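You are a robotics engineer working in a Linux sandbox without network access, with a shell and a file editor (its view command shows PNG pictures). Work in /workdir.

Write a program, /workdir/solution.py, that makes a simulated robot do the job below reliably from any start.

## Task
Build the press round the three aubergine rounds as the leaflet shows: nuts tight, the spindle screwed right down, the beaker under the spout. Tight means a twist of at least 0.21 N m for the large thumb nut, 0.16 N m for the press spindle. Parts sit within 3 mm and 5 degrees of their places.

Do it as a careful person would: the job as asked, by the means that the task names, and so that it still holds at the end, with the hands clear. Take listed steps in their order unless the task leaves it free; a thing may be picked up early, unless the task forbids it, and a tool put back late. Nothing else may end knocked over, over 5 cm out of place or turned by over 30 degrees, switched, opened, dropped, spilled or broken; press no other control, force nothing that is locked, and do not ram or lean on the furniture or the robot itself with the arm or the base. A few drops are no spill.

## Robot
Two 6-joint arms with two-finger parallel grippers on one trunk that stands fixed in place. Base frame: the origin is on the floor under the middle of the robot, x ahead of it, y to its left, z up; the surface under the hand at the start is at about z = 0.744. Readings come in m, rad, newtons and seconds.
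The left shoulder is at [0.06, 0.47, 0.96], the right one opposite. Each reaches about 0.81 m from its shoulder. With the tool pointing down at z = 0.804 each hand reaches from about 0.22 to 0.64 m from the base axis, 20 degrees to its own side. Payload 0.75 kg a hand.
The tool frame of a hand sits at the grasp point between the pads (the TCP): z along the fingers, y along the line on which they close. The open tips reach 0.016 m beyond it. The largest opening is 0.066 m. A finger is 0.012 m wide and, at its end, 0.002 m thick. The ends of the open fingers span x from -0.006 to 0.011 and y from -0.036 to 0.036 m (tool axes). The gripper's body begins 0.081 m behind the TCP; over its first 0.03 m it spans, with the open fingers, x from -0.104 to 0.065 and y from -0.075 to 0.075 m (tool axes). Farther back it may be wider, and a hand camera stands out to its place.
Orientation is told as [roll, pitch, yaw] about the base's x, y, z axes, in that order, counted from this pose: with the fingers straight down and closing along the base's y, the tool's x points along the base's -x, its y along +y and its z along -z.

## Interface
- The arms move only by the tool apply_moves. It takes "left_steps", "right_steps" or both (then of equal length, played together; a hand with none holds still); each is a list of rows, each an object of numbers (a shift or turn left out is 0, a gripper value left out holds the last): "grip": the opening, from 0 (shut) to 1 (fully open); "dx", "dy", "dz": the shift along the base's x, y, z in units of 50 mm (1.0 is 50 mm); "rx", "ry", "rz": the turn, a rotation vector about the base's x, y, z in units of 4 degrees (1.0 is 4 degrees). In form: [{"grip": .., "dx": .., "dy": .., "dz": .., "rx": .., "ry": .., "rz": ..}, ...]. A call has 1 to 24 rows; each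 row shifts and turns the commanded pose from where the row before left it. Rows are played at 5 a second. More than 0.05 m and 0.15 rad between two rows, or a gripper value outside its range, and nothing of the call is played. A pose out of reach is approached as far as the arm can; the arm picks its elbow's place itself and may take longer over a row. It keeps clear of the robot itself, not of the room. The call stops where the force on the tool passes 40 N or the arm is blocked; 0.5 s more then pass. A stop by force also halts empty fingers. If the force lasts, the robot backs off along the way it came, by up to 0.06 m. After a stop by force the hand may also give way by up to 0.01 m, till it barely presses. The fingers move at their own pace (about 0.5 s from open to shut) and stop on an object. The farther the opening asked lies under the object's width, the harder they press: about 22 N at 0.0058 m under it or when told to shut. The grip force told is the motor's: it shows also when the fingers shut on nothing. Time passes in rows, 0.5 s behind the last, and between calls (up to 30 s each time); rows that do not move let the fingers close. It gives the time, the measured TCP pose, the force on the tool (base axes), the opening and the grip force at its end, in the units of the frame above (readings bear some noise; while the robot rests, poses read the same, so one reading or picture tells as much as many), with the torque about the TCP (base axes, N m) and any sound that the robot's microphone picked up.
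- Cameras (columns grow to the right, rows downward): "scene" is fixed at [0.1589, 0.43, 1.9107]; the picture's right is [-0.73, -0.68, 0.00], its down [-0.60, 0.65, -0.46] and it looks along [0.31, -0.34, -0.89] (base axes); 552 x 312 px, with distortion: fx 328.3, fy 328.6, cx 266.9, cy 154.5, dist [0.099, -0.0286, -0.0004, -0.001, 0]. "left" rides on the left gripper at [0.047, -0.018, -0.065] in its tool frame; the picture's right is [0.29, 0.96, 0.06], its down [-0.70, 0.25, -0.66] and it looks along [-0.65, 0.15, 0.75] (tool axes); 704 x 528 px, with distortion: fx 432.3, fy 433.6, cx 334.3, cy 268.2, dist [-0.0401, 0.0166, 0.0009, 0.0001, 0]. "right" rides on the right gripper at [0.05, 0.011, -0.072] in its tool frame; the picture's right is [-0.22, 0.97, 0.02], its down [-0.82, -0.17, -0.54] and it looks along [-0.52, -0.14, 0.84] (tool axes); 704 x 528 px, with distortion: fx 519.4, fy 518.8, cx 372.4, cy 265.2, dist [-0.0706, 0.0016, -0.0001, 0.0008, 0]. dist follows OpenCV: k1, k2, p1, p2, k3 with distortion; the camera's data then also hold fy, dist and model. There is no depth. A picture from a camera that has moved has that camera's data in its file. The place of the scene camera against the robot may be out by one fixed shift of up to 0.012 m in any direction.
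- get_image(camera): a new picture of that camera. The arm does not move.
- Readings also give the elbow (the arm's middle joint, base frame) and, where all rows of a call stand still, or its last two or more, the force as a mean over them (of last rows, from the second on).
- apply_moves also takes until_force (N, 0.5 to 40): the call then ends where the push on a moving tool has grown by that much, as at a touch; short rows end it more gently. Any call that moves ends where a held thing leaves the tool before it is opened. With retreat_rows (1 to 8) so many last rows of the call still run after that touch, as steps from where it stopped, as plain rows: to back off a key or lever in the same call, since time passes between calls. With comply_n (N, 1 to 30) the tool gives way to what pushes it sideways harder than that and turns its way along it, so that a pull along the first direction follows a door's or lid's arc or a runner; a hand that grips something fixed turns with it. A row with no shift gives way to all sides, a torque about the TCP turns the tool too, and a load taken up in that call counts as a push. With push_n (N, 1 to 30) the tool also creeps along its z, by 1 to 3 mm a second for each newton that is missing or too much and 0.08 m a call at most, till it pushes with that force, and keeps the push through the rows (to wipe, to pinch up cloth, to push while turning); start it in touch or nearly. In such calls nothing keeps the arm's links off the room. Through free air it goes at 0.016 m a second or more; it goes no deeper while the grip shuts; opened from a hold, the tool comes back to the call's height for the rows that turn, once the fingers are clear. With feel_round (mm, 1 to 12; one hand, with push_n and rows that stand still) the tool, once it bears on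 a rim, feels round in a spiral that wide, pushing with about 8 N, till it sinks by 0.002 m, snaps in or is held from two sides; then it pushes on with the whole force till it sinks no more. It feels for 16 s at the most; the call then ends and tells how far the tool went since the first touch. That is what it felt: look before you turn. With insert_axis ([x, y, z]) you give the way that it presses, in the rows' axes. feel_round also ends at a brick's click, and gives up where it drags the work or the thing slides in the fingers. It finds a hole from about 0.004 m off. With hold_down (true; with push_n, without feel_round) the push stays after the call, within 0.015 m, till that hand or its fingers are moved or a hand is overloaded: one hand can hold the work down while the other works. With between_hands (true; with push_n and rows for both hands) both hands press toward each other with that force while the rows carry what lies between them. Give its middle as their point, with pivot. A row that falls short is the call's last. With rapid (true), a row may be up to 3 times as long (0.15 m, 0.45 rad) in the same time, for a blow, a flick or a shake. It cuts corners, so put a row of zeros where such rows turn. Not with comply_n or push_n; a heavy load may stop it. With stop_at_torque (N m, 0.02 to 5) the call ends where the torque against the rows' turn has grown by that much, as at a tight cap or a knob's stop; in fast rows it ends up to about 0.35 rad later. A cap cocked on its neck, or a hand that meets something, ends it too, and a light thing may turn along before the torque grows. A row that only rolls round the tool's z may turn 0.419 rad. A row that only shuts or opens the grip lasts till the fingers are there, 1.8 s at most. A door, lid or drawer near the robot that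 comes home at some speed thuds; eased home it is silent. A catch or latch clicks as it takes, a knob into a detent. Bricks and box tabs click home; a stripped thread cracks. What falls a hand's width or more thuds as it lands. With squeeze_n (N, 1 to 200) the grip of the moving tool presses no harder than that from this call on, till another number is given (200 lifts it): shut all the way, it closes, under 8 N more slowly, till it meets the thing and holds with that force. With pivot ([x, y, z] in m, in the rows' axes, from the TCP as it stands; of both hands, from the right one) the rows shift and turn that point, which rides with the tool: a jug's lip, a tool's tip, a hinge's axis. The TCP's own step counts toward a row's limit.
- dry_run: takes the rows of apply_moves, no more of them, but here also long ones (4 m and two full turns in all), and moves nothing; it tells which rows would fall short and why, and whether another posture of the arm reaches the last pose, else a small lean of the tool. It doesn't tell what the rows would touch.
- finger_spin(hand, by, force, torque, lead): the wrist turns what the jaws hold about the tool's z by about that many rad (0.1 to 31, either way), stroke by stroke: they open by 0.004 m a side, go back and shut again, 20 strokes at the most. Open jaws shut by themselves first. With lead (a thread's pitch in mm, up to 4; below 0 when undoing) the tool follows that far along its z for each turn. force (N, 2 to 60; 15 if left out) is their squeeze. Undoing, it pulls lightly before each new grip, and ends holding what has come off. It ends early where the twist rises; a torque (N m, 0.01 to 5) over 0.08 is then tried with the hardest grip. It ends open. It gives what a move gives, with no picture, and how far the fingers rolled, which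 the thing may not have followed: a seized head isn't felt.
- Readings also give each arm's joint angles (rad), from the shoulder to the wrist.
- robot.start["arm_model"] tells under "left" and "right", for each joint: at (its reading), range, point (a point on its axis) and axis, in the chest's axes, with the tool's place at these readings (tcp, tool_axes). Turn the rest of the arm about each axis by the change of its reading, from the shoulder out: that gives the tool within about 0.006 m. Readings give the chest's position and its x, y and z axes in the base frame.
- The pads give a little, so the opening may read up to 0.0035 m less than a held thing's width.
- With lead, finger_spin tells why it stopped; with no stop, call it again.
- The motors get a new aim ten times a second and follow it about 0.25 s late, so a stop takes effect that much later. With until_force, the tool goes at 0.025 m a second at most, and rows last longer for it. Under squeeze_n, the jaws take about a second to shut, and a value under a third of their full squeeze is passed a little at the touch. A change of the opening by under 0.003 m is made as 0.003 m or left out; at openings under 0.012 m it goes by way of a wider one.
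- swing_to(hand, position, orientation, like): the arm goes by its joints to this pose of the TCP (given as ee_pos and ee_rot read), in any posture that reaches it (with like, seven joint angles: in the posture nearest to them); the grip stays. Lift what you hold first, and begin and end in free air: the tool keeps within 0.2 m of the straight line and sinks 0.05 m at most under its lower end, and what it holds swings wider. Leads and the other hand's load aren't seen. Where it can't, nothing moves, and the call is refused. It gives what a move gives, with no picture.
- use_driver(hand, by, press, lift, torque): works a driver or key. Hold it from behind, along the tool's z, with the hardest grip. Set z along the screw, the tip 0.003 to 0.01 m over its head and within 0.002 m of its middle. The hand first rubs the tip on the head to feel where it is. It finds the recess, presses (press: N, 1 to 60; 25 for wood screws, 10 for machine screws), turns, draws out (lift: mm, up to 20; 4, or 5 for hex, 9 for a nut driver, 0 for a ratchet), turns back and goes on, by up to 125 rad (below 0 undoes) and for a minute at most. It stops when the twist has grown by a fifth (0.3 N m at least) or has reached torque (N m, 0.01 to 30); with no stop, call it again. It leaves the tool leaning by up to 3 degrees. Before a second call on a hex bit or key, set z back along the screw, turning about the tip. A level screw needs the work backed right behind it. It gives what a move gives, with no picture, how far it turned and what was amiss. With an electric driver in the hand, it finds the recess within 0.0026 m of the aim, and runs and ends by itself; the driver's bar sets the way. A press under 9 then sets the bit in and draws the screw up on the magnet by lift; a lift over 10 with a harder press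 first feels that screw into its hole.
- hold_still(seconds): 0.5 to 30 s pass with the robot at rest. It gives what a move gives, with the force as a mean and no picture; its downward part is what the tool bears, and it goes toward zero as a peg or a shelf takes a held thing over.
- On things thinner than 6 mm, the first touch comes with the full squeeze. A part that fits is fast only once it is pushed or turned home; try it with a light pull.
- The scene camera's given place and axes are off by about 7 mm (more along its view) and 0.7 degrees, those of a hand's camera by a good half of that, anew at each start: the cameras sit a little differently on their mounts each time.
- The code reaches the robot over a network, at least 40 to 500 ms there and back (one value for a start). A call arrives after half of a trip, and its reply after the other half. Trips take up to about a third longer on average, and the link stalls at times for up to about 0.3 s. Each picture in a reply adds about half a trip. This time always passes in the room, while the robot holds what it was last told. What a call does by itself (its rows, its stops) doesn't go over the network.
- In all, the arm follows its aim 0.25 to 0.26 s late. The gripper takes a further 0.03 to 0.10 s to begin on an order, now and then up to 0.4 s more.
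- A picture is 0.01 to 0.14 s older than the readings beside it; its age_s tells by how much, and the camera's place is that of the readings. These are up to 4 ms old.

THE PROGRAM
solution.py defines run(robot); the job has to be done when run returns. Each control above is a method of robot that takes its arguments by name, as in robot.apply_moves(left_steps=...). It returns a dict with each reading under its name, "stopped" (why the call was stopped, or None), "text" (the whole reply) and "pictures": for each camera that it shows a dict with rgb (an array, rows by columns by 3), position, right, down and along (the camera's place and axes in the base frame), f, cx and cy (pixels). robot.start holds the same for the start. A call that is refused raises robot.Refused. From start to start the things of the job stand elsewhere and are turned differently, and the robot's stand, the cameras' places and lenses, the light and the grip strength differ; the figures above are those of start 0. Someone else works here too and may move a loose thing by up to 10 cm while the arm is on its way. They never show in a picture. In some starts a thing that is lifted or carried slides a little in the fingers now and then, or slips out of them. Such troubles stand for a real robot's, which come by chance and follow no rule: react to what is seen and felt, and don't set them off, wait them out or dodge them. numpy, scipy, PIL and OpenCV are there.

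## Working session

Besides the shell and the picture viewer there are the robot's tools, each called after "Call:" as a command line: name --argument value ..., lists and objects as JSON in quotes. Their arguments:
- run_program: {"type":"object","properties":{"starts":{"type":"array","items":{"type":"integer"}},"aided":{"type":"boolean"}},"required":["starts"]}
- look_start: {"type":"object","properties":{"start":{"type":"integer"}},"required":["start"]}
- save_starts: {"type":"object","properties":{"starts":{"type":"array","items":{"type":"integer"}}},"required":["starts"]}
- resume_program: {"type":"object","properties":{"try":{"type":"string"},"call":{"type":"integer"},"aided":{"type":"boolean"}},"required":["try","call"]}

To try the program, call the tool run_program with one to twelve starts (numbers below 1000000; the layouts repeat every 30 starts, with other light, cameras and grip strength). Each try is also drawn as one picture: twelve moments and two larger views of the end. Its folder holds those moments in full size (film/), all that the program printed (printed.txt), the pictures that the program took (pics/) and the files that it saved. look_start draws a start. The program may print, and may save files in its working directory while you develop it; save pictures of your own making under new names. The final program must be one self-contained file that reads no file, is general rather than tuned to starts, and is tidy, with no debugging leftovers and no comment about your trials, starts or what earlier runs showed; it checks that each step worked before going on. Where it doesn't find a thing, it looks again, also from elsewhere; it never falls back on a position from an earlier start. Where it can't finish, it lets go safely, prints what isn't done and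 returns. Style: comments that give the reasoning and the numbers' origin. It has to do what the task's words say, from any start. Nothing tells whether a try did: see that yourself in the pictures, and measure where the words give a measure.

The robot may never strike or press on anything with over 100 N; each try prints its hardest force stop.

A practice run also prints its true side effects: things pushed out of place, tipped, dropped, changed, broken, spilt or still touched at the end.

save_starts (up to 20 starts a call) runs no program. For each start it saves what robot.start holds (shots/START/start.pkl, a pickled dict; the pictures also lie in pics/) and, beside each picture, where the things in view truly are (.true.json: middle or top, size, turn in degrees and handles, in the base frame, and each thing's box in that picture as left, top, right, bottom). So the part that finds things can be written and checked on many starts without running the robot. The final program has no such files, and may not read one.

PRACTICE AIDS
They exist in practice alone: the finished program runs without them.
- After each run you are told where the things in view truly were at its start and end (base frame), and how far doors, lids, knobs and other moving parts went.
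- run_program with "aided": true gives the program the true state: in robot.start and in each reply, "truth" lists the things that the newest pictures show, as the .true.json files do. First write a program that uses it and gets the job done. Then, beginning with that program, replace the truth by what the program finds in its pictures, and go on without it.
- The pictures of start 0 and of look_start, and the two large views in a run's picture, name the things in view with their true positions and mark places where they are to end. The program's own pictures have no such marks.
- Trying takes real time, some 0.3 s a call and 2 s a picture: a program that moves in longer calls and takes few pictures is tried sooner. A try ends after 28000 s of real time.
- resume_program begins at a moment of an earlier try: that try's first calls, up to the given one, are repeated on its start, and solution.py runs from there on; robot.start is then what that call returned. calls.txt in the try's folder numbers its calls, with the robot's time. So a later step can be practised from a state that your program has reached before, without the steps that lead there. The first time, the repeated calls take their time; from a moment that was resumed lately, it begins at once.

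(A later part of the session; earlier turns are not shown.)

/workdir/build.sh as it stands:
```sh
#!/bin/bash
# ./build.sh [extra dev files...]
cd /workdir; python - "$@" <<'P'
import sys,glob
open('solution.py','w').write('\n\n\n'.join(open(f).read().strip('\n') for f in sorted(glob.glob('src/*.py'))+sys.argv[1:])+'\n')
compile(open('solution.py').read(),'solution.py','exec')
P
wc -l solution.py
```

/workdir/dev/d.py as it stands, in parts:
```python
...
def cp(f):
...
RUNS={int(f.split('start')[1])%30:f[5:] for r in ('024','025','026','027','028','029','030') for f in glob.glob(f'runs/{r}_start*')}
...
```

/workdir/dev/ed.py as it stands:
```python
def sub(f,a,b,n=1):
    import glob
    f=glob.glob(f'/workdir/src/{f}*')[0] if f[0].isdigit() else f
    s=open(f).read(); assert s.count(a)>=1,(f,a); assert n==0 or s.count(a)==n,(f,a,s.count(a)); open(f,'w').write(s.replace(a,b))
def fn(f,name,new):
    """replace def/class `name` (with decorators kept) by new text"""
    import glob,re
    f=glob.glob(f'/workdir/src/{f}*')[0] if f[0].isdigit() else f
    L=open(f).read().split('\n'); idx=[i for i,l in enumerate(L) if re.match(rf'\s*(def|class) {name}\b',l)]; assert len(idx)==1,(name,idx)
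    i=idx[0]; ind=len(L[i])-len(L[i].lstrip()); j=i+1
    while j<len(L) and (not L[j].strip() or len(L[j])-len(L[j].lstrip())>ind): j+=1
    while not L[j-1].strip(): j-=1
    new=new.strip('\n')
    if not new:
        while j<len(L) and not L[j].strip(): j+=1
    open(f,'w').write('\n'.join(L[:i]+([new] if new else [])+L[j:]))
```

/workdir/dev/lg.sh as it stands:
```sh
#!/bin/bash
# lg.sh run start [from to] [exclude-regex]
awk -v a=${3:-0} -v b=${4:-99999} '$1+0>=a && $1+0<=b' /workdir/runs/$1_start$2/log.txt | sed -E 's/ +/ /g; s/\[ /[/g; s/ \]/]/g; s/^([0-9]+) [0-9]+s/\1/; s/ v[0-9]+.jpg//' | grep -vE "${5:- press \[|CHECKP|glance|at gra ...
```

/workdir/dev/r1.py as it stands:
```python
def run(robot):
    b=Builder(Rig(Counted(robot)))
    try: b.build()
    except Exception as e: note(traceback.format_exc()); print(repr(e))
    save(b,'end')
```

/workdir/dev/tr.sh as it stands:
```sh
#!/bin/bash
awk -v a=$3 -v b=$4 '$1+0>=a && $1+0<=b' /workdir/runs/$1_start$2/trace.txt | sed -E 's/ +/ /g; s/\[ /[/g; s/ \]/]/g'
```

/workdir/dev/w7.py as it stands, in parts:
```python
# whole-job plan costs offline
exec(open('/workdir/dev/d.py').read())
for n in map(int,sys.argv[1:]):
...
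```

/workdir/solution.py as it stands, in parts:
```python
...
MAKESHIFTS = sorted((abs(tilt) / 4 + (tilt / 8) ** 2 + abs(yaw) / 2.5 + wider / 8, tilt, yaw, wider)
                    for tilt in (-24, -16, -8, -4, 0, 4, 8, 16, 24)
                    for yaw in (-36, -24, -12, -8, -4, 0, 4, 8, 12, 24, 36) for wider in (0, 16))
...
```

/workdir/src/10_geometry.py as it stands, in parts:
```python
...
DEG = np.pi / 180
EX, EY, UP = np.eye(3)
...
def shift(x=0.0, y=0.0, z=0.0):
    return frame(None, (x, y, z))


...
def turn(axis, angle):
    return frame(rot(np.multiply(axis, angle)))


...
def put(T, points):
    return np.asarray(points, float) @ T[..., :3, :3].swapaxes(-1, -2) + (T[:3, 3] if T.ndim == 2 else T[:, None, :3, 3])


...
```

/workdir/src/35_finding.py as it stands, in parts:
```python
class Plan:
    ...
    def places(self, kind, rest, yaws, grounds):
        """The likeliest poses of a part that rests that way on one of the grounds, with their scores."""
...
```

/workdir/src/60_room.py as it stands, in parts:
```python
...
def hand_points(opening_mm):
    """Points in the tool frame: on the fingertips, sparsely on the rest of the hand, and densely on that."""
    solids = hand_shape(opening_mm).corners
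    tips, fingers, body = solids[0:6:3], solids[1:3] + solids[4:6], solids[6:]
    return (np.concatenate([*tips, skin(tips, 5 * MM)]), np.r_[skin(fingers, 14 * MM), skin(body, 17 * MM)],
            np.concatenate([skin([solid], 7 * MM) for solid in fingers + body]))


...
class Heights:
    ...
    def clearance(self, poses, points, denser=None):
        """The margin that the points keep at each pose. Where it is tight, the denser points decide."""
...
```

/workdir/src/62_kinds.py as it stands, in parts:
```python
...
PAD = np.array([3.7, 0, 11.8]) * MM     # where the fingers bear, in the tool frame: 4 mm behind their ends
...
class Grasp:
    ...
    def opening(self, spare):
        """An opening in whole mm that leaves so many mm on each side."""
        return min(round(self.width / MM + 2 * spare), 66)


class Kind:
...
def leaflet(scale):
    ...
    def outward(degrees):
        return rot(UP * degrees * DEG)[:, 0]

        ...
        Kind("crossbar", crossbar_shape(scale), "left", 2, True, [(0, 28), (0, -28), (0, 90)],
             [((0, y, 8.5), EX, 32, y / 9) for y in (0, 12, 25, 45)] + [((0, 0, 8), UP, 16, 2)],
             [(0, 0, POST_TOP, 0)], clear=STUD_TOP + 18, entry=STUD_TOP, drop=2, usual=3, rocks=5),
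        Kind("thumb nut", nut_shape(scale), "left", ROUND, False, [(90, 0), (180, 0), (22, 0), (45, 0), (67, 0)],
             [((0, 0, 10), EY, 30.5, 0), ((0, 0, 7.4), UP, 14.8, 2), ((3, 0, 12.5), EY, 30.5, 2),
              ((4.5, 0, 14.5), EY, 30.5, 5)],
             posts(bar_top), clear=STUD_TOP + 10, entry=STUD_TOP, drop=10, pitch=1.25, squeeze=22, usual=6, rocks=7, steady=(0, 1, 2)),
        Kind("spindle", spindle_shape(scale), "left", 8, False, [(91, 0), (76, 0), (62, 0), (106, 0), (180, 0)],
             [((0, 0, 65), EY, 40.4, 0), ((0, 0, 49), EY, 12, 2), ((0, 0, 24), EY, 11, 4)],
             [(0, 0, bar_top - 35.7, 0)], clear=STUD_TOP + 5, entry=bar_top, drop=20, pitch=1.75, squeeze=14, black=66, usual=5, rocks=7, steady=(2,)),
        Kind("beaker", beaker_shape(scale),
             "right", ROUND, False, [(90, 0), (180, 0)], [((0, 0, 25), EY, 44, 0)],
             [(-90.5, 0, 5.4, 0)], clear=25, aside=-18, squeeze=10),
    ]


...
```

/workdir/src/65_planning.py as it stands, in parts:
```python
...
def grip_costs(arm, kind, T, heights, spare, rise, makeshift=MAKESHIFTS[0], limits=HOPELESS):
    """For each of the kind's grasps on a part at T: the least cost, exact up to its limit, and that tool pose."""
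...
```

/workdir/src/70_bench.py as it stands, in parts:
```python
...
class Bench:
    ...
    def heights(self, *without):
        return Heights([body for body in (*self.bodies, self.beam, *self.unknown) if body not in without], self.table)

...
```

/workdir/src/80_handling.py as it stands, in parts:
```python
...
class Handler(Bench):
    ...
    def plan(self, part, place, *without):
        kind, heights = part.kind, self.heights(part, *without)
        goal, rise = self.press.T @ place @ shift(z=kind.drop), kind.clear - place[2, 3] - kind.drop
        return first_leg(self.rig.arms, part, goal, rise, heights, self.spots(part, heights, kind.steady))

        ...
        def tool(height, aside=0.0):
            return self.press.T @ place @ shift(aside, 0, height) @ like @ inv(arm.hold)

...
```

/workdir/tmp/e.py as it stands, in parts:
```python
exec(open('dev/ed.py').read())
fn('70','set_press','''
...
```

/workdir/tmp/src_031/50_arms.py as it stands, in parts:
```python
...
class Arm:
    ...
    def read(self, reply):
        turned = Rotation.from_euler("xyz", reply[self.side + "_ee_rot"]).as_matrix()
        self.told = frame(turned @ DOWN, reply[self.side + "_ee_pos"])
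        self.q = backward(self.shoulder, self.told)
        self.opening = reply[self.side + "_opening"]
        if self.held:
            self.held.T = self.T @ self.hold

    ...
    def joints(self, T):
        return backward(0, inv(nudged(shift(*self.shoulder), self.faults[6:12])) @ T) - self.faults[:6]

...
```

View /workdir/tmp/a.png

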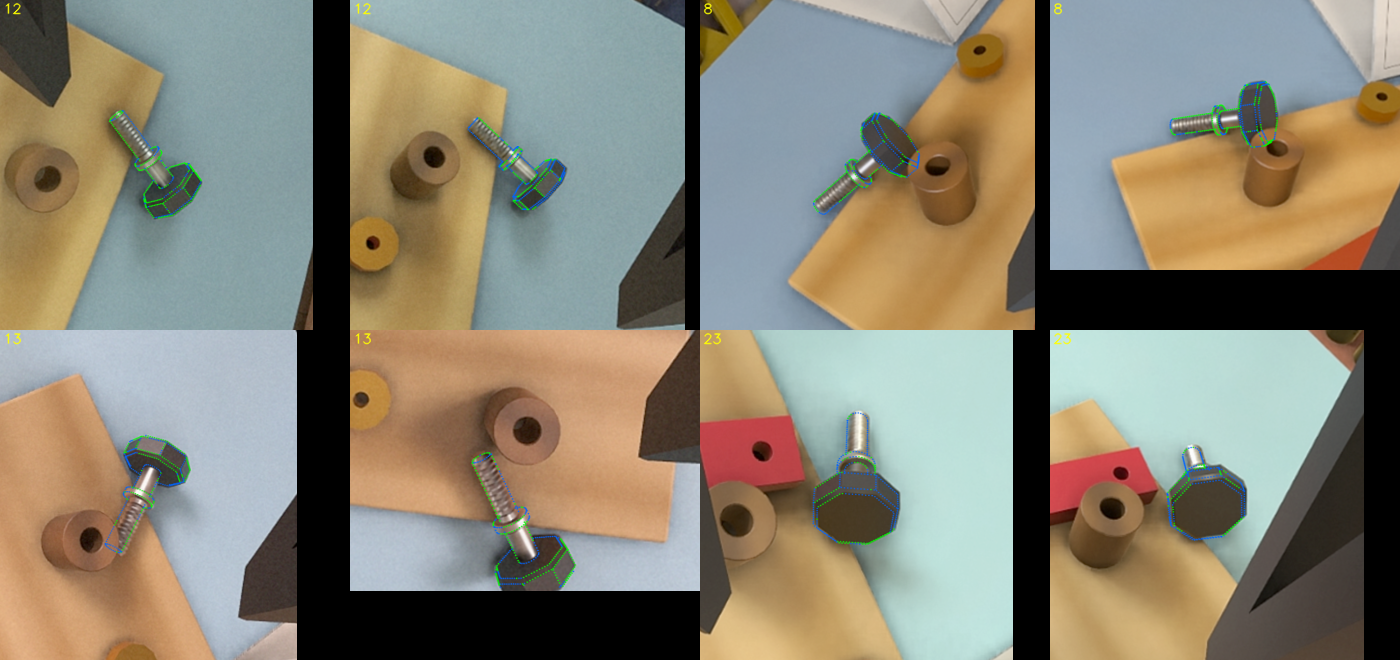

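```bash
cd /workdir && W=170 dev/lg.sh 033 26 430 470; cat > tmp/t.py <<'E'
exec(open('/workdir/dev/d.py').read())
np.set_printoptions(precision=2)
for n in (12,8):
    b=cp(RUNS[n]+'/survey'); p=[p for p in b.parts if p.kind.name=='spindle'][0]; b.parts=[p]; k=p.kind; k.pinches.append(((0,0,10),EY,11,6))
    b.press.T=b.board.T@shift(-.088,.019)@turn(UP,19*DEG)
    h=b.heights(p); arm=b.rig.left; R=[]
    for m in MAKESHIFTS:
        c,P=grip_costs(arm,k,p.T,h,5,.025,m)
        for g,cc,T in zip(k.grasps,c,P):
            if cc<60: R.append((round(cc,1),m[1:],round(put(g.tool,PAD)[2]*1000),round(np.arccos(-g.tool[2,2])/DEG),round(np.arccos(-T[2,2])/DEG),arm.joints(T),h.clearance(T[None],*hand_points(g.opening(5))[1:])))
    R.sort(key=lambda r:r[0])
    for z in {r[2] for r in R}:
        for r in [r for r in R if r[2]==z][:2]: print(n,*r)
    l=b.plan(p,k.places[0]); print(l.cost,put(l.grasp.tool,PAD))
E
python tmp/t.py; grep -n "def spindle_shape" -A8 src/20_shapes.py
```

```text
430 followed spindle [0.48 0.45 0.42] [0.27 0.77 0.16 1.9 -0.43 -2.5]
433 plan spindle left 21.086 11.141 [-0.97 0. 0.26] [0.72 -0.15 -0.68] True 
437 gripped 10.800 11.141 [2.29 -0.54 3.07 1.51 -9.64 0.94] 
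446 followed spindle [0.5 0.46 0.42] [0.23 0.34 -0.13 63.68 -103.48 8.23]
457 followed spindle [0.44 0.41 0.38] [-1.72 1.72 -0.7 -1.78 8.11 10.39]
459 plan spindle right 1.284 37.509 [-0.87 0. -0.5] [-0.01 0.27 -0.96] False 
462 gripped 37.300 37.509 [0.99 -0.47 0.69 1. -2.12 -3.06] 
463 turn 1.085 
470 followed spindle [0.52 0.48 0.46] [5.45 0.57 -1.36 2.51 -63.58 3.69]
61.66961164846178 [0.   0.   0.01]
8 22.3 (24, 0, 0) 62 23 54 [-0.38  1.16  0.88  1.09  0.7   2.48] [6.]
8 22.3 (24, 0, 0) 62 23 54 [-0.38  1.16  0.88  1.09  0.7   2.48] [6.]
23.596491248728626 [0.   0.   0.06]
77:def spindle_shape(scale):
78-    shape = Shape(scale, 1.5).cylinder(5.65, 0, 35.8, bevel=1, top=0).cylinder(9.95, 35.8, 39.4)
79-    shape.cylinder(6, 39.4, 59.2, top=0.5, foot=0.5)
80-    a, b, c, d = ([(*p, z) for p in ngon(8, r)] for r, z in ((18.4, 59.2), (20.3, 61.1), (20.3, 71.2), (18.4, 73.1)))
81-    return shape.loft(a, b, 0.9, top=0, sides=0).loft(b, c, 0.9).loft(c, d, 0.9, foot=0, sides=0)
82-
83-
84-def beaker_shape(scale):
85-    return Shape(scale, 2).cylinder(22.2, 0, 37.4, bevel=1, foot=0).circle(21.6, 2.4, face=-1, wall=1).circle(18.8, 37.4)
```

```bash
cd /workdir && grep -n "def fingers_shape" -B6 -A14 src/20_shapes.py; sed -i 's/k.pinches.append(((0,0,10),EY,11,6))/k.pinches+=[((3,0,30),EY,11,7),((0,0,31),EY,11,7),((3,0,20),EY,11,7),((0,0,37.6),EY,19.9,7),((8,0,67),EY,40.4,7)]/; s/\]==z\]\[:2\]/]==z][:3:2]/' tmp/t.py; python tmp/t.py
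```

```text
86-
87-
88-def finger_section(z, x0, x1, inner, outer, taper):
89-    return [(x0, inner, z), (x1, inner, z), (x1 - taper, outer, z), (x0 + taper, outer, z)]
90-
91-
92:def fingers_shape(opening):
93-    """Both fingers in the tool frame. Only their ends bear edges: these show the camera where it sits."""
94-    tip = finger_section(15.8, -1.6, 8.95, 0.27, 0.4, 0)
95-    pad = finger_section(-10, -9.9, 17.1, 2.3, 12.8, 3.5)
96-    knuckle = finger_section(-42, -22, 29, 3, 31, 5)
97-    root = finger_section(-70, -24, 29, 3, 42, 3)
98-    finger = Shape(step=1).loft(pad, tip, foot=0)
99-    finger.loft(knuckle, pad, top=0, foot=0, sides=0).loft(root, knuckle, top=0, foot=0, sides=0)
100-    out = shift(y=opening / 2)
101-    return Shape(step=1).join(finger, out).join(finger, np.diag([1.0, -1, 1, 1]) @ out)
102-
103-
104-@cache
105-def hand_shape(opening_mm):
106-    """The fingers, their carriages and rail, the bracket, the camera and the wrist."""
12 18.7 (-16, -4, 0) 20 135 49 [-0.01  1.18  0.81 -0.81  0.6   1.27] [3.]
12 20.0 (-16, 0, 0) 20 135 49 [-0.02  1.15  0.87 -0.79  0.53  1.2 ] [1.5]
12 27.4 (24, 4, 0) 30 142 56 [-0.    1.2   0.85 -1.15  0.53  1.47] [1.5]
36.81636833002516 [0.   0.   0.02]
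8 21.7 (24, 0, 0) 64 23 54 [-0.38  1.13  0.95  1.14  0.68  2.42] [6.]
8 22.1 (-4, -36, 0) 64 8 58 [-0.39  1.19  0.83  1.17  0.72 -1.03] [6.]
8 22.3 (24, 0, 0) 62 23 54 [-0.38  1.16  0.88  1.09  0.7   2.48] [6.]
8 22.6 (-24, 0, 0) 62 23 54 [-0.38  1.18  0.82  1.05  0.72 -0.62] [6.]
23.596491248728626 [0.   0.   0.06]
```

```bash
cd /workdir && python - <<'P'
exec(open('dev/ed.py').read())
sub('62','''((0, 0, 49), EY, 12, 2), ((0, 0, 24), EY, 11, 4)],''','''((0, 0, 49), EY, 12, 2), ((0, 0, 24), EY, 11, 4)]
             + [(3 * outward(a) + z * UP, outward(a + 90), 11, 7.5 - z / 10) for a in (-15, 0, 15) for z in (13, 25)],''')
P
sed -i 's/; k.pinches+=.*$//; s/for n in (12,8)/for n in (12,8,13,23)/; s/\[:3:2\]/[:1]/' tmp/t.py; time python tmp/t.py
```

```text
12 10.4 (4, 4, 0) 25 142 56 [ 0.01  1.2   0.85 -1.16  0.58  1.4 ] [3.]
12 5.7 (-4, 0, 0) 13 135 48 [-0.    1.15  0.87 -0.83  0.59  1.22] [6.]
26.348240752829717 [ 0.   -0.    0.01]
8 22.3 (24, 0, 0) 62 23 54 [-0.38  1.16  0.88  1.09  0.7   2.48] [6.]
23.596491248728626 [0.   0.   0.06]
13 8.5 (0, -12, 0) 64 128 38 [-0.31  1.16  0.78  0.55  0.77  2.04] [6.]
13 13.4 (0, -8, 0) 25 90 31 [-0.09  1.16  0.71 -0.59  1.    2.77] [3.]
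13 16.8 (-8, -12, 0) 48 112 24 [-0.23  1.19  0.62  0.1   0.93 -0.77] [3.]
16.545225948391383 [0.   0.   0.06]
23 10.5 (8, 0, 0) 24 52 29 [-0.07  1.18  0.69 -0.11  0.74  1.87] [3.]
23 5.7 (0, 0, 0) 25 60 33 [-0.01  1.16  0.74 -0.37  0.69 -1.15] [6.]
23 7.9 (0, 0, 0) 13 52 33 [-0.04  1.16  0.76 -0.17  0.62 -1.34] [3.]
23 15.0 (0, -24, 0) 65 23 43 [-0.31  1.18  0.72  0.73  0.93  2.18] [6.]
15.16557747984849 [0.   0.   0.06]
real	0m27.403s
user	0m27.463s
sys	0m0.128s
```

```bash
cd /workdir && cat > dev/undef.py <<'P'
import sys,builtins,os,symtable
src=open('solution.py').read(); g={}; os.chdir('tmp')
exec(compile(src,'s','exec'),g)
def walk(st):
    for s in st.get_symbols():
        if s.is_global() and s.is_referenced() and s.get_name() not in g and not hasattr(builtins,s.get_name()) and st.get_name()!='top': print('undefined',st.get_name(),s.get_name())
    for c in st.get_children(): walk(c)
walk(symtable.symtable(src,'s','exec'))
P
./build.sh dev/h.py dev/r1.py && python dev/undef.py; sed -n '/def survey/,/def nearer_arm/p' src/70_bench.py; rm -rf runs/032_*
```

```text
2394 solution.py
    def survey(self):
        arms = self.rig.arms
        self.rig.play({arm: arm.line(frame(DOWN, [*arm.T[:2, 3], PARKED[2]]), 0.03) for arm in arms}, touching=True)
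        for arm in sorted(arms, key=lambda arm: -arm.sign * arm.T[1, 3]):
            self.park(arm)
        # An arm may hide the press from the scene camera; then the hands look for it.
        for pictures in ([self.rig.scene()], map(self.overview, arms)):
            trays = [tray for picture in pictures for tray in red_ring(picture, BOARD_HEIGHT + 0.065)]
            if trays and self.calibrate(np.mean(trays, 0)):
                break
        else:
            raise Mishap("the press's base is not to be seen")

    def take_stock(self):
        """Find all loose parts."""
        self.parts = self.built[1:]
        self.unknown = [Body(Shape().block((-190, 230), (-600, 600), (0, 108)), self.board.T)]
        for arm in self.rig.arms:
            # Each arm takes its half of the board and the table round it; the tall parts stand in front.
            points = np.r_[lattice((-160, 270), (90, 540), 5), lattice((-140, 20), (140, 410), 100)]
            points = put(self.board.T, points * [1, arm.sign, 1] * self.board.shape.mm)
            pictures = self.scan(arm, points, 12)
            self.park(arm)
            match(pictures[::2], self.board, doubt((2, 2, 0.05), (0.01, 0.01, 0.4)), [self.press])
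            plan = Plan(pictures, points, [self.board, self.press])
            note("board", gap(self.board.T, self.press.T) * 1000)
            for kind in sorted(self.kinds, key=lambda kind: -kind.radius):
                if kind.side == arm.side:
                    self.discover(plan, kind)
        for kind in self.kinds:
            if self.missing(kind):
                self.hunt(kind)
        self.unknown = []

    def nearer_arm(self, point):
```

Call:
run_program --starts '[4,8,10,12,13,16,18,22,25]' --aided true

```text
start 4: the program ran to its end; ended at 1312 s after 572 calls; force stops 0; side effects: ap base was pushed out of place; picture: runs/034_start4/film.png
truly, at the start (base frame, m): aubergine round middle [0.41, -0.257, 0.765], turned -87.0 degrees; aubergine round middle [0.408, -0.325, 0.765], turned -96.0 degrees; aubergine round middle [0.4, -0.408, 0.765], turned -96.0 degrees; post sleeve middle [0.52, -0.422, 0.78], turned -107.0 degrees; post sleeve middle [0.496, -0.525, 0.768], turned 22.0 degrees; press hoop middle [0.599, -0.36, 0.763], turned 94.0 degrees; press stave middle [0.449, 0.088, 0.803], turned 84.0 degrees; press stave middle [0.455, 0.144, 0.803], turned 84.0 degrees; press stave middle [0.46, 0.2, 0.803], turned 84.0 degrees; press stave middle [0.466, 0.255, 0.803], turned -96.0 degrees; press stave middle [0.512, 0.082, 0.803], turned 84.0 degrees; press stave middle [0.518, 0.138, 0.803], turned 84.0 degrees; press stave middle [0.523, 0.193, 0.803], turned 84.0 degrees; press stave middle [0.529, 0.249, 0.803], turned 84.0 degrees; pressing plate middle [0.497, -0.345, 0.775], turned 131.0 degrees; press crossbar middle [0.598, 0.194, 0.764], turned 75.0 degrees
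truly, at the end (base frame, m): aubergine round middle [0.433, -0.079, 0.834], turned -78.0 degrees; aubergine round middle [0.434, -0.079, 0.85], turned -79.0 degrees; aubergine round middle [0.433, -0.079, 0.867], turned -55.0 degrees; post sleeve middle [0.52, -0.422, 0.78], turned -107.0 degrees; post sleeve middle [0.496, -0.525, 0.768], turned 22.0 degrees; press hoop middle [0.599, -0.36, 0.763], turned 94.0 degrees; press stave middle [0.448, 0.088, 0.803], turned 84.0 degrees; press stave middle [0.454, 0.144, 0.803], turned 84.0 degrees; press stave middle [0.46, 0.2, 0.803], turned 84.0 degrees; press stave middle [0.466, 0.255, 0.803], turned -96.0 degrees; press stave middle [0.512, 0.082, 0.803], turned 84.0 degrees; press stave middle [0.517, 0.138, 0.803], turned 84.0 degrees; press stave middle [0.523, 0.193, 0.803], turned 84.0 degrees; press stave middle [0.529, 0.249, 0.803], turned 84.0 degrees; pressing plate middle [0.497, -0.345, 0.775], turned 131.0 degrees; press crossbar middle [0.598, 0.194, 0.764], turned 75.0 degrees
Stopped: the aubergine round does not sit in its place. Not done: fit aubergine round, fit sleeve, fit sleeve, fit hoop, fit stave, fit stave, fit stave, fit stave, fit stave, fit stave, fit stave, fit stave, fit pressing plate, fit crossbar, fit thumb nut, tighten thumb nut, fit thumb nut, tighten thumb nut, fit spindle, tighten spindle, slide the press back, fit beaker

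start 8: the program ran to its end; ended at 2859 s after 1212 calls; force stops 0; side effects: ap base was pushed out of place; picture: runs/034_start8/film.png
truly, at the start (base frame, m): aubergine round middle [0.47, -0.177, 0.752], turned -100.0 degrees; aubergine round middle [0.478, -0.256, 0.752], turned -90.0 degrees; aubergine round middle [0.477, -0.341, 0.752], turned -90.0 degrees; post sleeve middle [0.551, -0.34, 0.767], turned -174.0 degrees; post sleeve middle [0.603, -0.455, 0.743], turned 176.0 degrees; press hoop middle [0.718, -0.37, 0.75], turned 94.0 degrees; press stave middle [0.477, 0.168, 0.791], turned 90.0 degrees; press stave middle [0.477, 0.225, 0.791], turned 87.0 degrees; press stave middle [0.477, 0.282, 0.791], turned 90.0 degrees; press stave middle [0.478, 0.339, 0.791], turned -90.0 degrees; press stave middle [0.542, 0.167, 0.791], turned 90.0 degrees; press stave middle [0.542, 0.224, 0.791], turned 90.0 degrees; press stave middle [0.542, 0.282, 0.791], turned 90.0 degrees; press stave middle [0.542, 0.339, 0.791], turned 90.0 degrees; pressing plate middle [0.586, -0.234, 0.762], turned 153.0 degrees; press crossbar middle [0.627, 0.271, 0.751], turned -77.0 degrees
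truly, at the end (base frame, m): post sleeve middle [0.454, 0.096, 0.828], turned -51.0 degrees; press hoop middle [0.476, 0.019, 0.858], turned 106.0 degrees; press stave middle [0.519, 0.031, 0.846], turned 107.0 degrees; press stave middle [0.438, 0.039, 0.846], turned 62.0 degrees; press stave middle [0.456, -0.02, 0.846], turned -28.0 degrees; press stave middle [0.435, 0.006, 0.846], turned -73.0 degrees; press stave middle [0.516, -0.003, 0.846], turned 63.0 degrees; press stave middle [0.498, 0.057, 0.846], turned -28.0 degrees; pressing plate middle [0.477, 0.019, 0.884], turned 124.0 degrees; press crossbar middle [0.477, 0.017, 0.931], turned -73.0 degrees; drip beaker middle [0.557, -0.153, 0.761], turned -176.0 degrees; large thumb nut middle [0.454, 0.096, 0.946], turned 63.0 degrees; large thumb nut middle [0.5, -0.059, 0.946], turned 61.0 degrees; press spindle middle [0.801, 0.34, 0.745], turned -2.0 degrees
Stopped: no hand can take the spindle to its place. Not done: fit spindle, tighten spindle, slide the press back, fit beaker

start 10: the program ran to its end; ended at 1966 s after 886 calls; force stops 5, the hardest at 40 N; side effects: ap base was pushed out of place; ap bar is still touched; picture: runs/034_start10/film.png
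truly, at the start (base frame, m): aubergine round middle [0.483, -0.172, 0.767], turned -38.0 degrees; aubergine round middle [0.477, -0.246, 0.767], turned -91.0 degrees; aubergine round middle [0.475, -0.334, 0.767], turned -91.0 degrees; post sleeve middle [0.528, -0.359, 0.782], turned -147.0 degrees; post sleeve middle [0.577, -0.417, 0.782], turned -11.0 degrees; press hoop middle [0.709, -0.254, 0.765], turned -53.0 degrees; press stave middle [0.484, 0.188, 0.807], turned 89.0 degrees; press stave middle [0.485, 0.246, 0.807], turned 86.0 degrees; press stave middle [0.487, 0.305, 0.807], turned 89.0 degrees; press stave middle [0.488, 0.363, 0.807], turned -91.0 degrees; press stave middle [0.55, 0.186, 0.807], turned 89.0 degrees; press stave middle [0.528, 0.227, 0.807], turned -104.0 degrees; press stave middle [0.553, 0.303, 0.807], turned 87.0 degrees; press stave middle [0.554, 0.362, 0.807], turned 89.0 degrees; pressing plate middle [0.576, -0.259, 0.777], turned 44.0 degrees; press crossbar middle [0.641, 0.285, 0.766], turned -95.0 degrees
truly, at the end (base frame, m): press hoop middle [0.476, 0.035, 0.876], turned -72.0 degrees; press stave middle [0.456, -0.005, 0.863], turned 155.0 degrees; press stave middle [0.436, 0.055, 0.863], turned 63.0 degrees; press stave middle [0.496, 0.075, 0.863], turned -26.0 degrees; press stave middle [0.516, 0.015, 0.863], turned 63.0 degrees; press stave middle [0.518, 0.049, 0.863], turned 109.0 degrees; press stave middle [0.49, -0.008, 0.863], turned 18.0 degrees; press stave middle [0.433, 0.021, 0.863], turned 108.0 degrees; press stave middle [0.462, 0.078, 0.863], turned -162.0 degrees; pressing plate middle [0.476, 0.036, 0.902], turned 77.0 degrees; press crossbar middle [0.612, 0.298, 0.825], turned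 -94.0 degrees; drip beaker middle [0.573, -0.168, 0.777], turned 17.0 degrees; large thumb nut middle [0.685, 0.148, 0.765], turned -30.0 degrees; large thumb nut middle [0.741, 0.278, 0.765], turned -84.0 degrees; press spindle middle [0.701, 0.423, 0.768], turned 150.0 degrees; press board middle [0.598, 0.01, 0.771], turned -91.0 degrees
Stopped: the left arm was stopped on its way. Not done: fit crossbar, fit thumb nut, tighten thumb nut, fit thumb nut, tighten thumb nut, fit spindle, tighten spindle, slide the press back, fit beaker
The hands could not be cleared: the left arm was stopped on its way

start 12: the program ran to its end; ended at 3311 s after 1449 calls; force stops 0; side effects: none; picture: runs/034_start12/film.png
truly, at the start (base frame, m): aubergine round middle [0.431, -0.136, 0.754], turned -35.0 degrees; aubergine round middle [0.433, -0.221, 0.754], turned -94.0 degrees; aubergine round middle [0.426, -0.31, 0.754], turned -94.0 degrees; post sleeve middle [0.55, -0.355, 0.77], turned 81.0 degrees; post sleeve middle [0.495, -0.296, 0.77], turned 64.0 degrees; press hoop middle [0.629, -0.246, 0.752], turned -144.0 degrees; press stave middle [0.464, 0.215, 0.794], turned 86.0 degrees; press stave middle [0.468, 0.274, 0.794], turned 86.0 degrees; press stave middle [0.472, 0.333, 0.794], turned 86.0 degrees; press stave middle [0.477, 0.392, 0.794], turned -94.0 degrees; press stave middle [0.53, 0.21, 0.794], turned 87.0 degrees; press stave middle [0.535, 0.269, 0.794], turned 89.0 degrees; press stave middle [0.539, 0.328, 0.794], turned 86.0 degrees; press stave middle [0.543, 0.387, 0.794], turned 86.0 degrees; pressing plate middle [0.512, -0.218, 0.765], turned 179.0 degrees; press crossbar middle [0.625, 0.296, 0.753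], turned -72.0 degrees
truly, at the end (base frame, m): post sleeve middle [0.546, 0.119, 0.833], turned 10.0 degrees; post sleeve middle [0.53, -0.047, 0.833], turned 43.0 degrees; press hoop middle [0.538, 0.036, 0.864], turned -96.0 degrees; press stave middle [0.573, 0.065, 0.851], turned -51.0 degrees; press stave middle [0.492, 0.041, 0.851], turned 84.0 degrees; press stave middle [0.508, 0.072, 0.851], turned -140.0 degrees; press stave middle [0.532, -0.009, 0.851], turned -7.0 degrees; press stave middle [0.502, 0.007, 0.851], turned 129.0 degrees; press stave middle [0.582, 0.031, 0.851], turned -96.0 degrees; press stave middle [0.541, 0.081, 0.851], turned 174.0 degrees; pressing plate middle [0.537, 0.036, 0.89], turned -95.0 degrees; press crossbar middle [0.537, 0.037, 0.94], turned -96.0 degrees; drip beaker middle [0.449, 0.045, 0.77], turned 109.0 degrees; large thumb nut middle [0.529, -0.047, 0.955], turned -72.0 degrees; large thumb nut middle [0.546, 0.119, 0.955], turned 138.0 degrees; press spindle middle [0.537, 0.037, 0.948], turned -178.0 degrees

start 13: the program ran to its end; ended at 3385 s after 1445 calls; force stops 2, the hardest at 40 N; side effects: none; picture: runs/034_start13/film.png
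truly, at the start (base frame, m): aubergine round middle [0.437, -0.201, 0.753], turned 158.0 degrees; aubergine round middle [0.465, -0.297, 0.753], turned -87.0 degrees; aubergine round middle [0.469, -0.385, 0.753], turned -87.0 degrees; post sleeve middle [0.654, -0.42, 0.768], turned -47.0 degrees; post sleeve middle [0.542, -0.38, 0.768], turned -48.0 degrees; press hoop middle [0.693, -0.288, 0.751], turned -93.0 degrees; press stave middle [0.44, 0.138, 0.793], turned -89.0 degrees; press stave middle [0.436, 0.197, 0.793], turned 93.0 degrees; press stave middle [0.459, 0.247, 0.793], turned 79.0 degrees; press stave middle [0.43, 0.314, 0.793], turned -87.0 degrees; press stave middle [0.506, 0.142, 0.793], turned 93.0 degrees; press stave middle [0.503, 0.2, 0.793], turned 93.0 degrees; press stave middle [0.5, 0.259, 0.793], turned 93.0 degrees; press stave middle [0.473, 0.323, 0.793], turned 95.0 degrees; pressing plate middle [0.544, -0.298, 0.764], turned 15.0 degrees; press crossbar middle [0.566, 0.418, 0.75], turned -100.0 degrees
truly, at the end (base frame, m): post sleeve middle [0.542, -0.117, 0.831], turned -5.0 degrees; post sleeve middle [0.533, 0.05, 0.831], turned -129.0 degrees; press hoop middle [0.537, -0.034, 0.862], turned -87.0 degrees; press stave middle [0.567, 0.001, 0.85], turned 138.0 degrees; press stave middle [0.57, -0.064, 0.85], turned 47.0 degrees; press stave middle [0.507, -0.068, 0.85], turned -42.0 degrees; press stave middle [0.503, -0.003, 0.85], turned 47.0 degrees; press stave middle [0.582, -0.031, 0.85], turned 94.0 degrees; press stave middle [0.539, -0.079, 0.85], turned 3.0 degrees; press stave middle [0.492, -0.035, 0.85], turned 93.0 degrees; press stave middle [0.534, 0.012, 0.85], turned -177.0 degrees; pressing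 plate middle [0.536, -0.033, 0.889], turned 19.0 degrees; press crossbar middle [0.537, -0.033, 0.938], turned 93.0 degrees; drip beaker middle [0.448, -0.038, 0.768], turned -177.0 degrees; large thumb nut middle [0.541, -0.117, 0.953], turned 51.0 degrees; large thumb nut middle [0.533, 0.05, 0.953], turned 51.0 degrees

start 16: the program ran to its end; ended at 1185 s after 488 calls; force stops 10, the hardest at 40 N; side effects: ap base was pushed out of place; ap hoop is still touched; picture: runs/034_start16/film.png
truly, at the start (base frame, m): aubergine round middle [0.443, -0.081, 0.756], turned 154.0 degrees; aubergine round middle [0.467, -0.157, 0.756], turned -90.0 degrees; aubergine round middle [0.467, -0.247, 0.756], turned -90.0 degrees; post sleeve middle [0.65, -0.316, 0.772], turned -25.0 degrees; post sleeve middle [0.574, -0.328, 0.772], turned -56.0 degrees; press hoop middle [0.742, -0.214, 0.754], turned -93.0 degrees; press stave middle [0.462, 0.288, 0.797], turned 90.0 degrees; press stave middle [0.438, 0.337, 0.797], turned 101.0 degrees; press stave middle [0.461, 0.408, 0.797], turned 90.0 degrees; press stave middle [0.461, 0.468, 0.797], turned -90.0 degrees; press stave middle [0.53, 0.288, 0.797], turned 90.0 degrees; press stave middle [0.53, 0.348, 0.797], turned 90.0 degrees; press stave middle [0.529, 0.408, 0.797], turned 90.0 degrees; press stave middle [0.529, 0.468, 0.797], turned 90.0 degrees; pressing plate middle [0.558, -0.175, 0.767], turned -11.0 degrees; press crossbar middle [0.625, 0.373, 0.755], turned 86.0 degrees
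truly, at the end (base frame, m): aubergine round middle [0.46, 0.131, 0.83], turned -140.0 degrees; aubergine round middle [0.46, 0.13, 0.848], turned -24.0 degrees; aubergine round middle [0.459, 0.131, 0.866], turned 5.0 degrees; post sleeve middle [0.488, 0.05, 0.836], turned -5.0 degrees; post sleeve middle [0.431, 0.21, 0.836], turned 159.0 degrees; press hoop middle [0.708, -0.226, 0.795], turned -97.0 degrees; press stave middle [0.453, 0.288, 0.797], turned 91.0 degrees; press stave middle [0.428, 0.337, 0.797], turned 101.0 degrees; press stave middle [0.451, 0.408, 0.797], turned 91.0 degrees; press stave middle [0.45, 0.468, 0.797], turned -89.0 degrees; press stave middle [0.521, 0.289, 0.797], turned 91.0 degrees; press stave middle [0.52, 0.349, 0.797], turned 91.0 degrees; press stave middle [0.519, 0.409, 0.797], turned 91.0 degrees; press stave middle [0.518, 0.469, 0.797], turned 91.0 degrees; pressing plate middle [0.551, -0.174, 0.767], turned -10.0 degrees; press crossbar middle [0.616, 0.374, 0.755], turned 86.0 degrees
Stopped: the right arm was stopped on its way. Not done: fit hoop, fit stave, fit stave, fit stave, fit stave, fit stave, fit stave, fit stave, fit stave, fit pressing plate, fit crossbar, fit thumb nut, tighten thumb nut, fit thumb nut, tighten thumb nut, fit spindle, tighten spindle, slide the press back, fit beaker
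The hands could not be cleared: the right arm was stopped on its way

start 18: the program ran to its end; ended at 3494 s after 1420 calls; force stops 0; side effects: none; picture: runs/034_start18/film.png
truly, at the start (base frame, m): aubergine round middle [0.449, -0.027, 0.766], turned -4.0 degrees; aubergine round middle [0.457, -0.125, 0.766], turned -91.0 degrees; aubergine round middle [0.455, -0.21, 0.766], turned -91.0 degrees; post sleeve middle [0.636, -0.283, 0.781], turned -140.0 degrees; post sleeve middle [0.575, -0.306, 0.77], turned -123.0 degrees; press hoop middle [0.649, -0.136, 0.764], turned 87.0 degrees; press stave middle [0.439, 0.306, 0.805], turned 101.0 degrees; press stave middle [0.466, 0.349, 0.805], turned 89.0 degrees; press stave middle [0.443, 0.403, 0.805], turned 81.0 degrees; press stave middle [0.469, 0.462, 0.805], turned -91.0 degrees; press stave middle [0.502, 0.29, 0.805], turned 85.0 degrees; press stave middle [0.509, 0.355, 0.805], turned 79.0 degrees; press stave middle [0.532, 0.404, 0.805], turned 89.0 degrees; press stave middle [0.533, 0.46, 0.805], turned 85.0 degrees; pressing plate middle [0.538, -0.115, 0.777], turned -81.0 degrees; press crossbar middle [0.612, 0.402, 0.765], turned 107.0 degrees
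truly, at the end (base frame, m): aubergine round middle [0.547, 0.125, 0.836], turned -7.0 degrees; aubergine round middle [0.547, 0.124, 0.852], turned -49.0 degrees; aubergine round middle [0.546, 0.125, 0.869], turned -20.0 degrees; press hoop middle [0.547, 0.125, 0.871], turned -94.0 degrees; press stave middle [0.513, 0.097, 0.859], turned 130.0 degrees; press stave middle [0.55, 0.168, 0.859], turned -4.0 degrees; press stave middle [0.543, 0.081, 0.859], turned -4.0 degrees; press stave middle [0.518, 0.158, 0.859], turned 41.0 degrees; press stave middle [0.503, 0.129, 0.859], turned -94.0 degrees; pressing plate middle [0.547, 0.125, 0.896], turned -39.0 degrees; press crossbar middle [0.546, 0.125, 0.944], turned 86.0 degrees; drip beaker middle [0.462, 0.133, 0.781], turned 56.0 degrees; large thumb nut middle [0.552, 0.205, 0.958], turned -44.0 degrees; large thumb nut middle [0.54, 0.045, 0.958], turned 4.0 degrees; press spindle middle [0.546, 0.125, 0.952], turned 67.0 degrees

start 22: the program ran to its end; ended at 799 s after 352 calls; force stops 8, the hardest at 40 N; side effects: ap base was pushed out of place; ap hoop is still touched; picture: runs/034_start22/film.png
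truly, at the start (base frame, m): aubergine round middle [0.424, -0.011, 0.766], turned 153.0 degrees; aubergine round middle [0.453, -0.091, 0.766], turned -83.0 degrees; aubergine round middle [0.463, -0.176, 0.766], turned -83.0 degrees; post sleeve middle [0.597, -0.274, 0.757], turned 9.0 degrees; post sleeve middle [0.664, -0.26, 0.769], turned 176.0 degrees; press hoop middle [0.696, -0.13, 0.764], turned 76.0 degrees; press stave middle [0.402, 0.328, 0.804], turned 97.0 degrees; press stave middle [0.396, 0.384, 0.804], turned 97.0 degrees; press stave middle [0.389, 0.441, 0.804], turned 97.0 degrees; press stave middle [0.382, 0.497, 0.804], turned -83.0 degrees; press stave middle [0.466, 0.335, 0.804], turned 97.0 degrees; press stave middle [0.46, 0.392, 0.804], turned 97.0 degrees; press stave middle [0.428, 0.449, 0.804], turned 93.0 degrees; press stave middle [0.427, 0.495, 0.804], turned 97.0 degrees; pressing plate middle [0.543, -0.06, 0.776], turned 167.0 degrees; press crossbar middle [0.532, 0.422, 0.765], turned -73.0 degrees
truly, at the end (base frame, m): aubergine round middle [0.417, 0.179, 0.836], turned -1.0 degrees; aubergine round middle [0.417, 0.179, 0.853], turned 2.0 degrees; aubergine round middle [0.417, 0.178, 0.87], turned 2.0 degrees; post sleeve middle [0.452, 0.106, 0.841], turned 94.0 degrees; post sleeve middle [0.382, 0.252, 0.841], turned 64.0 degrees; press hoop middle [0.661, -0.152, 0.788], turned 80.0 degrees; press stave middle [0.401, 0.328, 0.804], turned 97.0 degrees; press stave middle [0.395, 0.384, 0.804], turned 97.0 degrees; press stave middle [0.388, 0.441, 0.804], turned 97.0 degrees; press stave middle [0.382, 0.497, 0.804], turned -83.0 degrees; press stave middle [0.465, 0.335, 0.804], turned 97.0 degrees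; press stave middle [0.459, 0.392, 0.804], turned 97.0 degrees; press stave middle [0.427, 0.449, 0.804], turned 93.0 degrees; press stave middle [0.426, 0.495, 0.804], turned 97.0 degrees; pressing plate middle [0.542, -0.06, 0.776], turned 167.0 degrees; press crossbar middle [0.531, 0.422, 0.765], turned -73.0 degrees
Stopped: the right arm was stopped on its way. Not done: fit hoop, fit stave, fit stave, fit stave, fit stave, fit stave, fit stave, fit stave, fit stave, fit pressing plate, fit crossbar, fit thumb nut, tighten thumb nut, fit thumb nut, tighten thumb nut, fit spindle, tighten spindle, slide the press back, fit beaker
The hands could not be cleared: the right arm was stopped on its way

start 25: the program ran to its end; ended at 741 s after 321 calls; force stops 9, the hardest at 40 N; side effects: ap base was pushed out of place; ap hoop is still touched; picture: runs/034_start25/film.png
truly, at the start (base frame, m): aubergine round middle [0.465, -0.155, 0.769], turned 1.0 degrees; aubergine round middle [0.483, -0.253, 0.769], turned -91.0 degrees; aubergine round middle [0.481, -0.34, 0.769], turned -91.0 degrees; post sleeve middle [0.628, -0.41, 0.785], turned -80.0 degrees; post sleeve middle [0.53, -0.404, 0.785], turned -45.0 degrees; press hoop middle [0.75, -0.313, 0.767], turned 131.0 degrees; press stave middle [0.487, 0.177, 0.809], turned -94.0 degrees; press stave middle [0.466, 0.243, 0.809], turned 77.0 degrees; press stave middle [0.489, 0.293, 0.809], turned 89.0 degrees; press stave middle [0.49, 0.351, 0.809], turned -91.0 degrees; press stave middle [0.553, 0.176, 0.809], turned 89.0 degrees; press stave middle [0.554, 0.234, 0.809], turned 89.0 degrees; press stave middle [0.555, 0.292, 0.809], turned 89.0 degrees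; press stave middle [0.556, 0.35, 0.809], turned 92.0 degrees; pressing plate middle [0.575, -0.264, 0.78], turned 91.0 degrees; press crossbar middle [0.619, 0.341, 0.768], turned -84.0 degrees
truly, at the end (base frame, m): aubergine round middle [0.482, 0.024, 0.876], turned -87.0 degrees; aubergine round middle [0.482, 0.024, 0.858], turned 1.0 degrees; aubergine round middle [0.482, 0.023, 0.841], turned 46.0 degrees; post sleeve middle [0.505, -0.055, 0.847], turned -66.0 degrees; post sleeve middle [0.46, 0.102, 0.847], turned -127.0 degrees; press hoop middle [0.741, -0.283, 1.055], turned 136.0 degrees; press stave middle [0.487, 0.177, 0.809], turned -94.0 degrees; press stave middle [0.465, 0.243, 0.809], turned 77.0 degrees; press stave middle [0.488, 0.294, 0.809], turned 89.0 degrees; press stave middle [0.489, 0.352, 0.809], turned -91.0 degrees; press stave middle [0.552, 0.176, 0.809], turned 89.0 degrees; press stave middle [0.553, 0.234, 0.809], turned 89.0 degrees; press stave middle [0.554, 0.293, 0.809], turned 89.0 degrees; press stave middle [0.555, 0.351, 0.809], turned 92.0 degrees; pressing plate middle [0.575, -0.263, 0.78], turned 91.0 degrees; press crossbar middle [0.618, 0.341, 0.768], turned -84.0 degrees
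Stopped: the right arm was stopped on its way. Not done: fit hoop, fit stave, fit stave, fit stave, fit stave, fit stave, fit stave, fit stave, fit stave, fit pressing plate, fit crossbar, fit thumb nut, tighten thumb nut, fit thumb nut, tighten thumb nut, fit spindle, tighten spindle, slide the press back, fit beaker
The hands could not be cleared: the right arm was stopped on its way
```

```bash
cd /workdir; cat > dev/mi.sh <<'E'
#!/bin/bash
grep -E 'MISHAP|SOUND|SHORT|hunted|Traceback' runs/$1_start*/log.txt | sed -E "s/runs.$1_start//; s/.log.txt//; s/ [0-9]+s / /; s/MISHAP //; s/'//g; s/persist, //; s/ v[0-9]+.jpg//" | awk '{split($1,a,":"); k=$0; sub(/^[^ ]+ /,"",k); k=a[1]" "k; if(!(k in n)){o[++c]=k}; n[k]=n[k]" "a[2]} END{for(i=1;i<=c;i++) print o[i],"@"n[o[i]]}' | cut -c1-200
E
chmod +x dev/mi.sh; dev/mi.sh 034; grep -h "board moved" runs/034_start*/log.txt | cut -c1-70
```

```text
10 SOUND heard: thud  @ 264
10 the aubergine round is not where it was [fit, insert, move, follow, play, send]  @ 264
10 hunted 0.493 -0.149 0 @ 277
10 the left arm was stopped on its way [fit, insert, move]  @ 875
10 the left arm was stopped on its way [recover, put_aside, set_down, move]  @ 876 877 879 880 881 882 883 885 886
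10 SHORT [left hand out of reach, approached as far as the arm canrow 2 (row 2: the arm is stretched; short by 0.02 m and 0.035 rad)]  @ 878
10 SHORT [left hand out of reach, approached as far as the arm canrow 2 (row 2: the arm is stretched; short by 0.013 m and 0.017 rad)]  @ 884
12 the aubergine round does not sit in its place [fit]  @ 276
12 the aubergine round is not where it was [fit, insert, move, follow, play, send]  @ 345
12 hunted 0.337 0.055 0 @ 358
13 the thumb nut does not turn in the fingers [tighten, screw, stroke]  @ 1012
16 the aubergine round does not sit in its place [fit]  @ 280
16 the right arm was stopped [fit, fetch, pick, go]  @ 479
16 the right arm was stopped on its way [recover, put_aside, set_down, move]  @ 480 481 482 483 484 485 486 487 488
18 the aubergine round is not where it was [fit, fetch, locate]  @ 122
18 hunted 0.443 -0.024 0 @ 136
22 the right arm was stopped on its way [fit, fetch, set_down, move]  @ 342
22 the right arm was stopped on its way [recover, put_aside, set_down, move]  @ 343 344 345 346 347 348 349 351 352
22 SHORT [right hand out of reach, approached as far as the arm canrow 1 (row 1: the arm is stretched; short by 0.012 m and 0.017 rad)]  @ 350
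25 the right arm was stopped on its way [fit, insert, move]  @ 311
25 the right arm was stopped on its way [recover, put_aside, set_down, move]  @ 312 313 314 315 316 317 318 319 321
25 SHORT [right hand out of reach, approached as far as the arm canrow 10 (row 10: the arm is stretched; short by 0.01 m and 0.017 rad)]  @ 320
4 the aubergine round does not sit in its place [fit]  @ 222 307 398 482 570
8 the spindle is not where it was [fit, fetch, pick, go, go, follow, play, send]  @ 1172
8 hunted 0.756 0.329 0 @ 1187
8 no hand can take the spindle to its place [fit, fetch, pick]  @ 1193 1198 1204 1210
112 525s board moved [-2.73  1.6  -0.02 -0.07  0.03  0.02] 
112 518s board moved [-3.94  1.26 -0.01 -0.06  0.04  0.66] 
113 536s board moved [-2.3   2.01 -0.01 -0.01  0.02  2.42] 
111 552s board moved [-8.82 -0.36  0.   -0.03 -0.01  7.12] 
114 558s board moved [-0.81  0.58  0.   -0.02 -0.02 -0.08] 
112 498s board moved [-0.99 -0.36 -0.02 -0.04  0.    0.52] 
111 511s board moved [-0.81  1.09 -0.02 -0.07 -0.    0.05] 
108 481s board moved [-1.5   1.74  0.01 -0.02  0.   -0.92] 
109 512s board moved [-2.41  0.15  0.   -0.02 -0.01  0.98] 
```

```bash
cd /workdir && for s in 10 16 22 25 13; do c=$(grep -m1 STOP runs/034_start$s/log.txt | cut -d' ' -f1); echo "== $s"; grep STOP runs/034_start$s/log.txt | sed -E 's/^([0-9]+) .*row ([0-9]+).*/\1:r\2/' | tr '\n' ' '; echo; dev/tr.sh 034 $s $((c-1)) $((c+2)) | sed -E 's/ \[[^]]*\] dq \[[^]]*\]//' ; done
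```

```text
== 10
264:r10 875:r5 876:r5 877:r8 880:r4 881:r5 882:r7 883:r4 886:r5 
263 652 r 5 F 1 way [1 -1 -1 1 1 -1] q [0.8 0.88 1.14 -0.51 1.36 2.04] F [-0.9, -0.7, -6.1] [0.16, -0.2, 0.13] 55.2
265 660 r 17 F 1 way [-1 -1 1 1 1 -1] q [-0.38 -0.43 1.88 0.02 1.72 -0.34] F [8.8, -2.1, 5.1] [-0.21, -0.21, -0.1] 0.0
== 16
479:r5 480:r5 481:r5 482:r6 483:r5 484:r5 485:r5 486:r6 487:r6 488:r7 
479 1163 r 5 F 0 way [1 -1 1 -1 1 1] q [0.44 1.16 0.81 0.05 0.45 -0.09] F [-12.9, -7.5, 1.7] [0.14, -0.07, 0.01] 4.5
480 1165 r 48 F 0 way [-1 1 -1 1 -1 -1] q [0.44 1.15 0.81 0.04 0.48 -0.08] F [-12.1, -5.7, 0.8] [0.06, -0.25, -0.03] 4.5
481 1167 r 48 F 0 way [-1 1 -1 1 -1 -1] q [0.44 1.15 0.8 0.04 0.5 -0.08] F [12.0, 6.4, -1.5] [-0.3, 0.34, -0.04] 4.3
== 22
342:r3 343:r5 344:r5 345:r5 346:r5 347:r5 348:r5 349:r7 352:r7 
341 780 r 5 F 1 way [0 -1 -1 1 1 -1] q [0.42 1.16 0.67 -0.09 0.7 0.24] F [27.5, 11.4, -12.9] [-0.19, -0.09, 0.02] 3.9
342 781 r 64 F 0 way [1 1 1 1 1 -1] q [0.42 1.16 0.67 -0.09 0.74 0.23] F [-10.3, -5.2, 0.3] [-0.05, 0.13, -0.07] 3.9
343 783 r 64 F 0 way [1 1 1 1 1 -1] q [0.42 1.16 0.65 -0.09 0.77 0.22] F [14.5, 6.0, -1.3] [-0.08, 0.3, -0.02] 3.9
344 785 r 65 F 0 way [1 1 1 1 1 -1] q [0.42 1.17 0.62 -0.07 0.82 0.19] F [8.7, 3.2, -0.1] [-0.14, 0.12, -0.04] 3.9
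== 25
311:r4 312:r5 313:r8 314:r5 315:r5 316:r5 317:r5 318:r5 319:r5 
310 718 r 4 F 1 way [1 -1 1 -1 1 1] q [0.16 1.06 0.84 -0. 0.56 -0.11] F [29.3, 3.7, -10.8] [-0.04, -0.38, -0.03] 4.2
311 719 r 31 F 0 way [1 -1 1 -1 -1 1] q [0.21 1.03 0.86 -0.07 0.62 -0.02] F [-15.0, -3.3, -0.3] [-0.26, 0.33, 0.01] 4.2
312 721 r 31 F 0 way [1 1 1 1 -1 -1] q [0.22 1.03 0.85 -0.07 0.66 -0.08] F [-21.6, -3.9, -0.4] [-0.16, 0.33, -0.05] 4.2
313 724 r 38 F 0 way [1 1 1 1 1 -1] q [0.22 1.02 0.78 -0.06 0.76 -0.09] F [-0.7, -0.2, -0.6] [-0.17, 0.35, -0.05] 4.2
== 13
1011:r3 1387:r1 
1010 2378 l 3 T 1 way [-1 1 -1 0 1 1] q [-0.83 0.71 0.78 -0.07 1.64 -0.33] F [-9.7, 10.5, -0.1] [0.38, 0.08, 0.06] 28.4
1011 2379 l 3 T 0 way [-1 -1 -1 1 -1 1] q [-0.83 0.72 0.77 -0.07 1.64 -0.07] F [-12.0, 13.5, -3.3] [-0.19, -0.11, -0.02] 28.4
```

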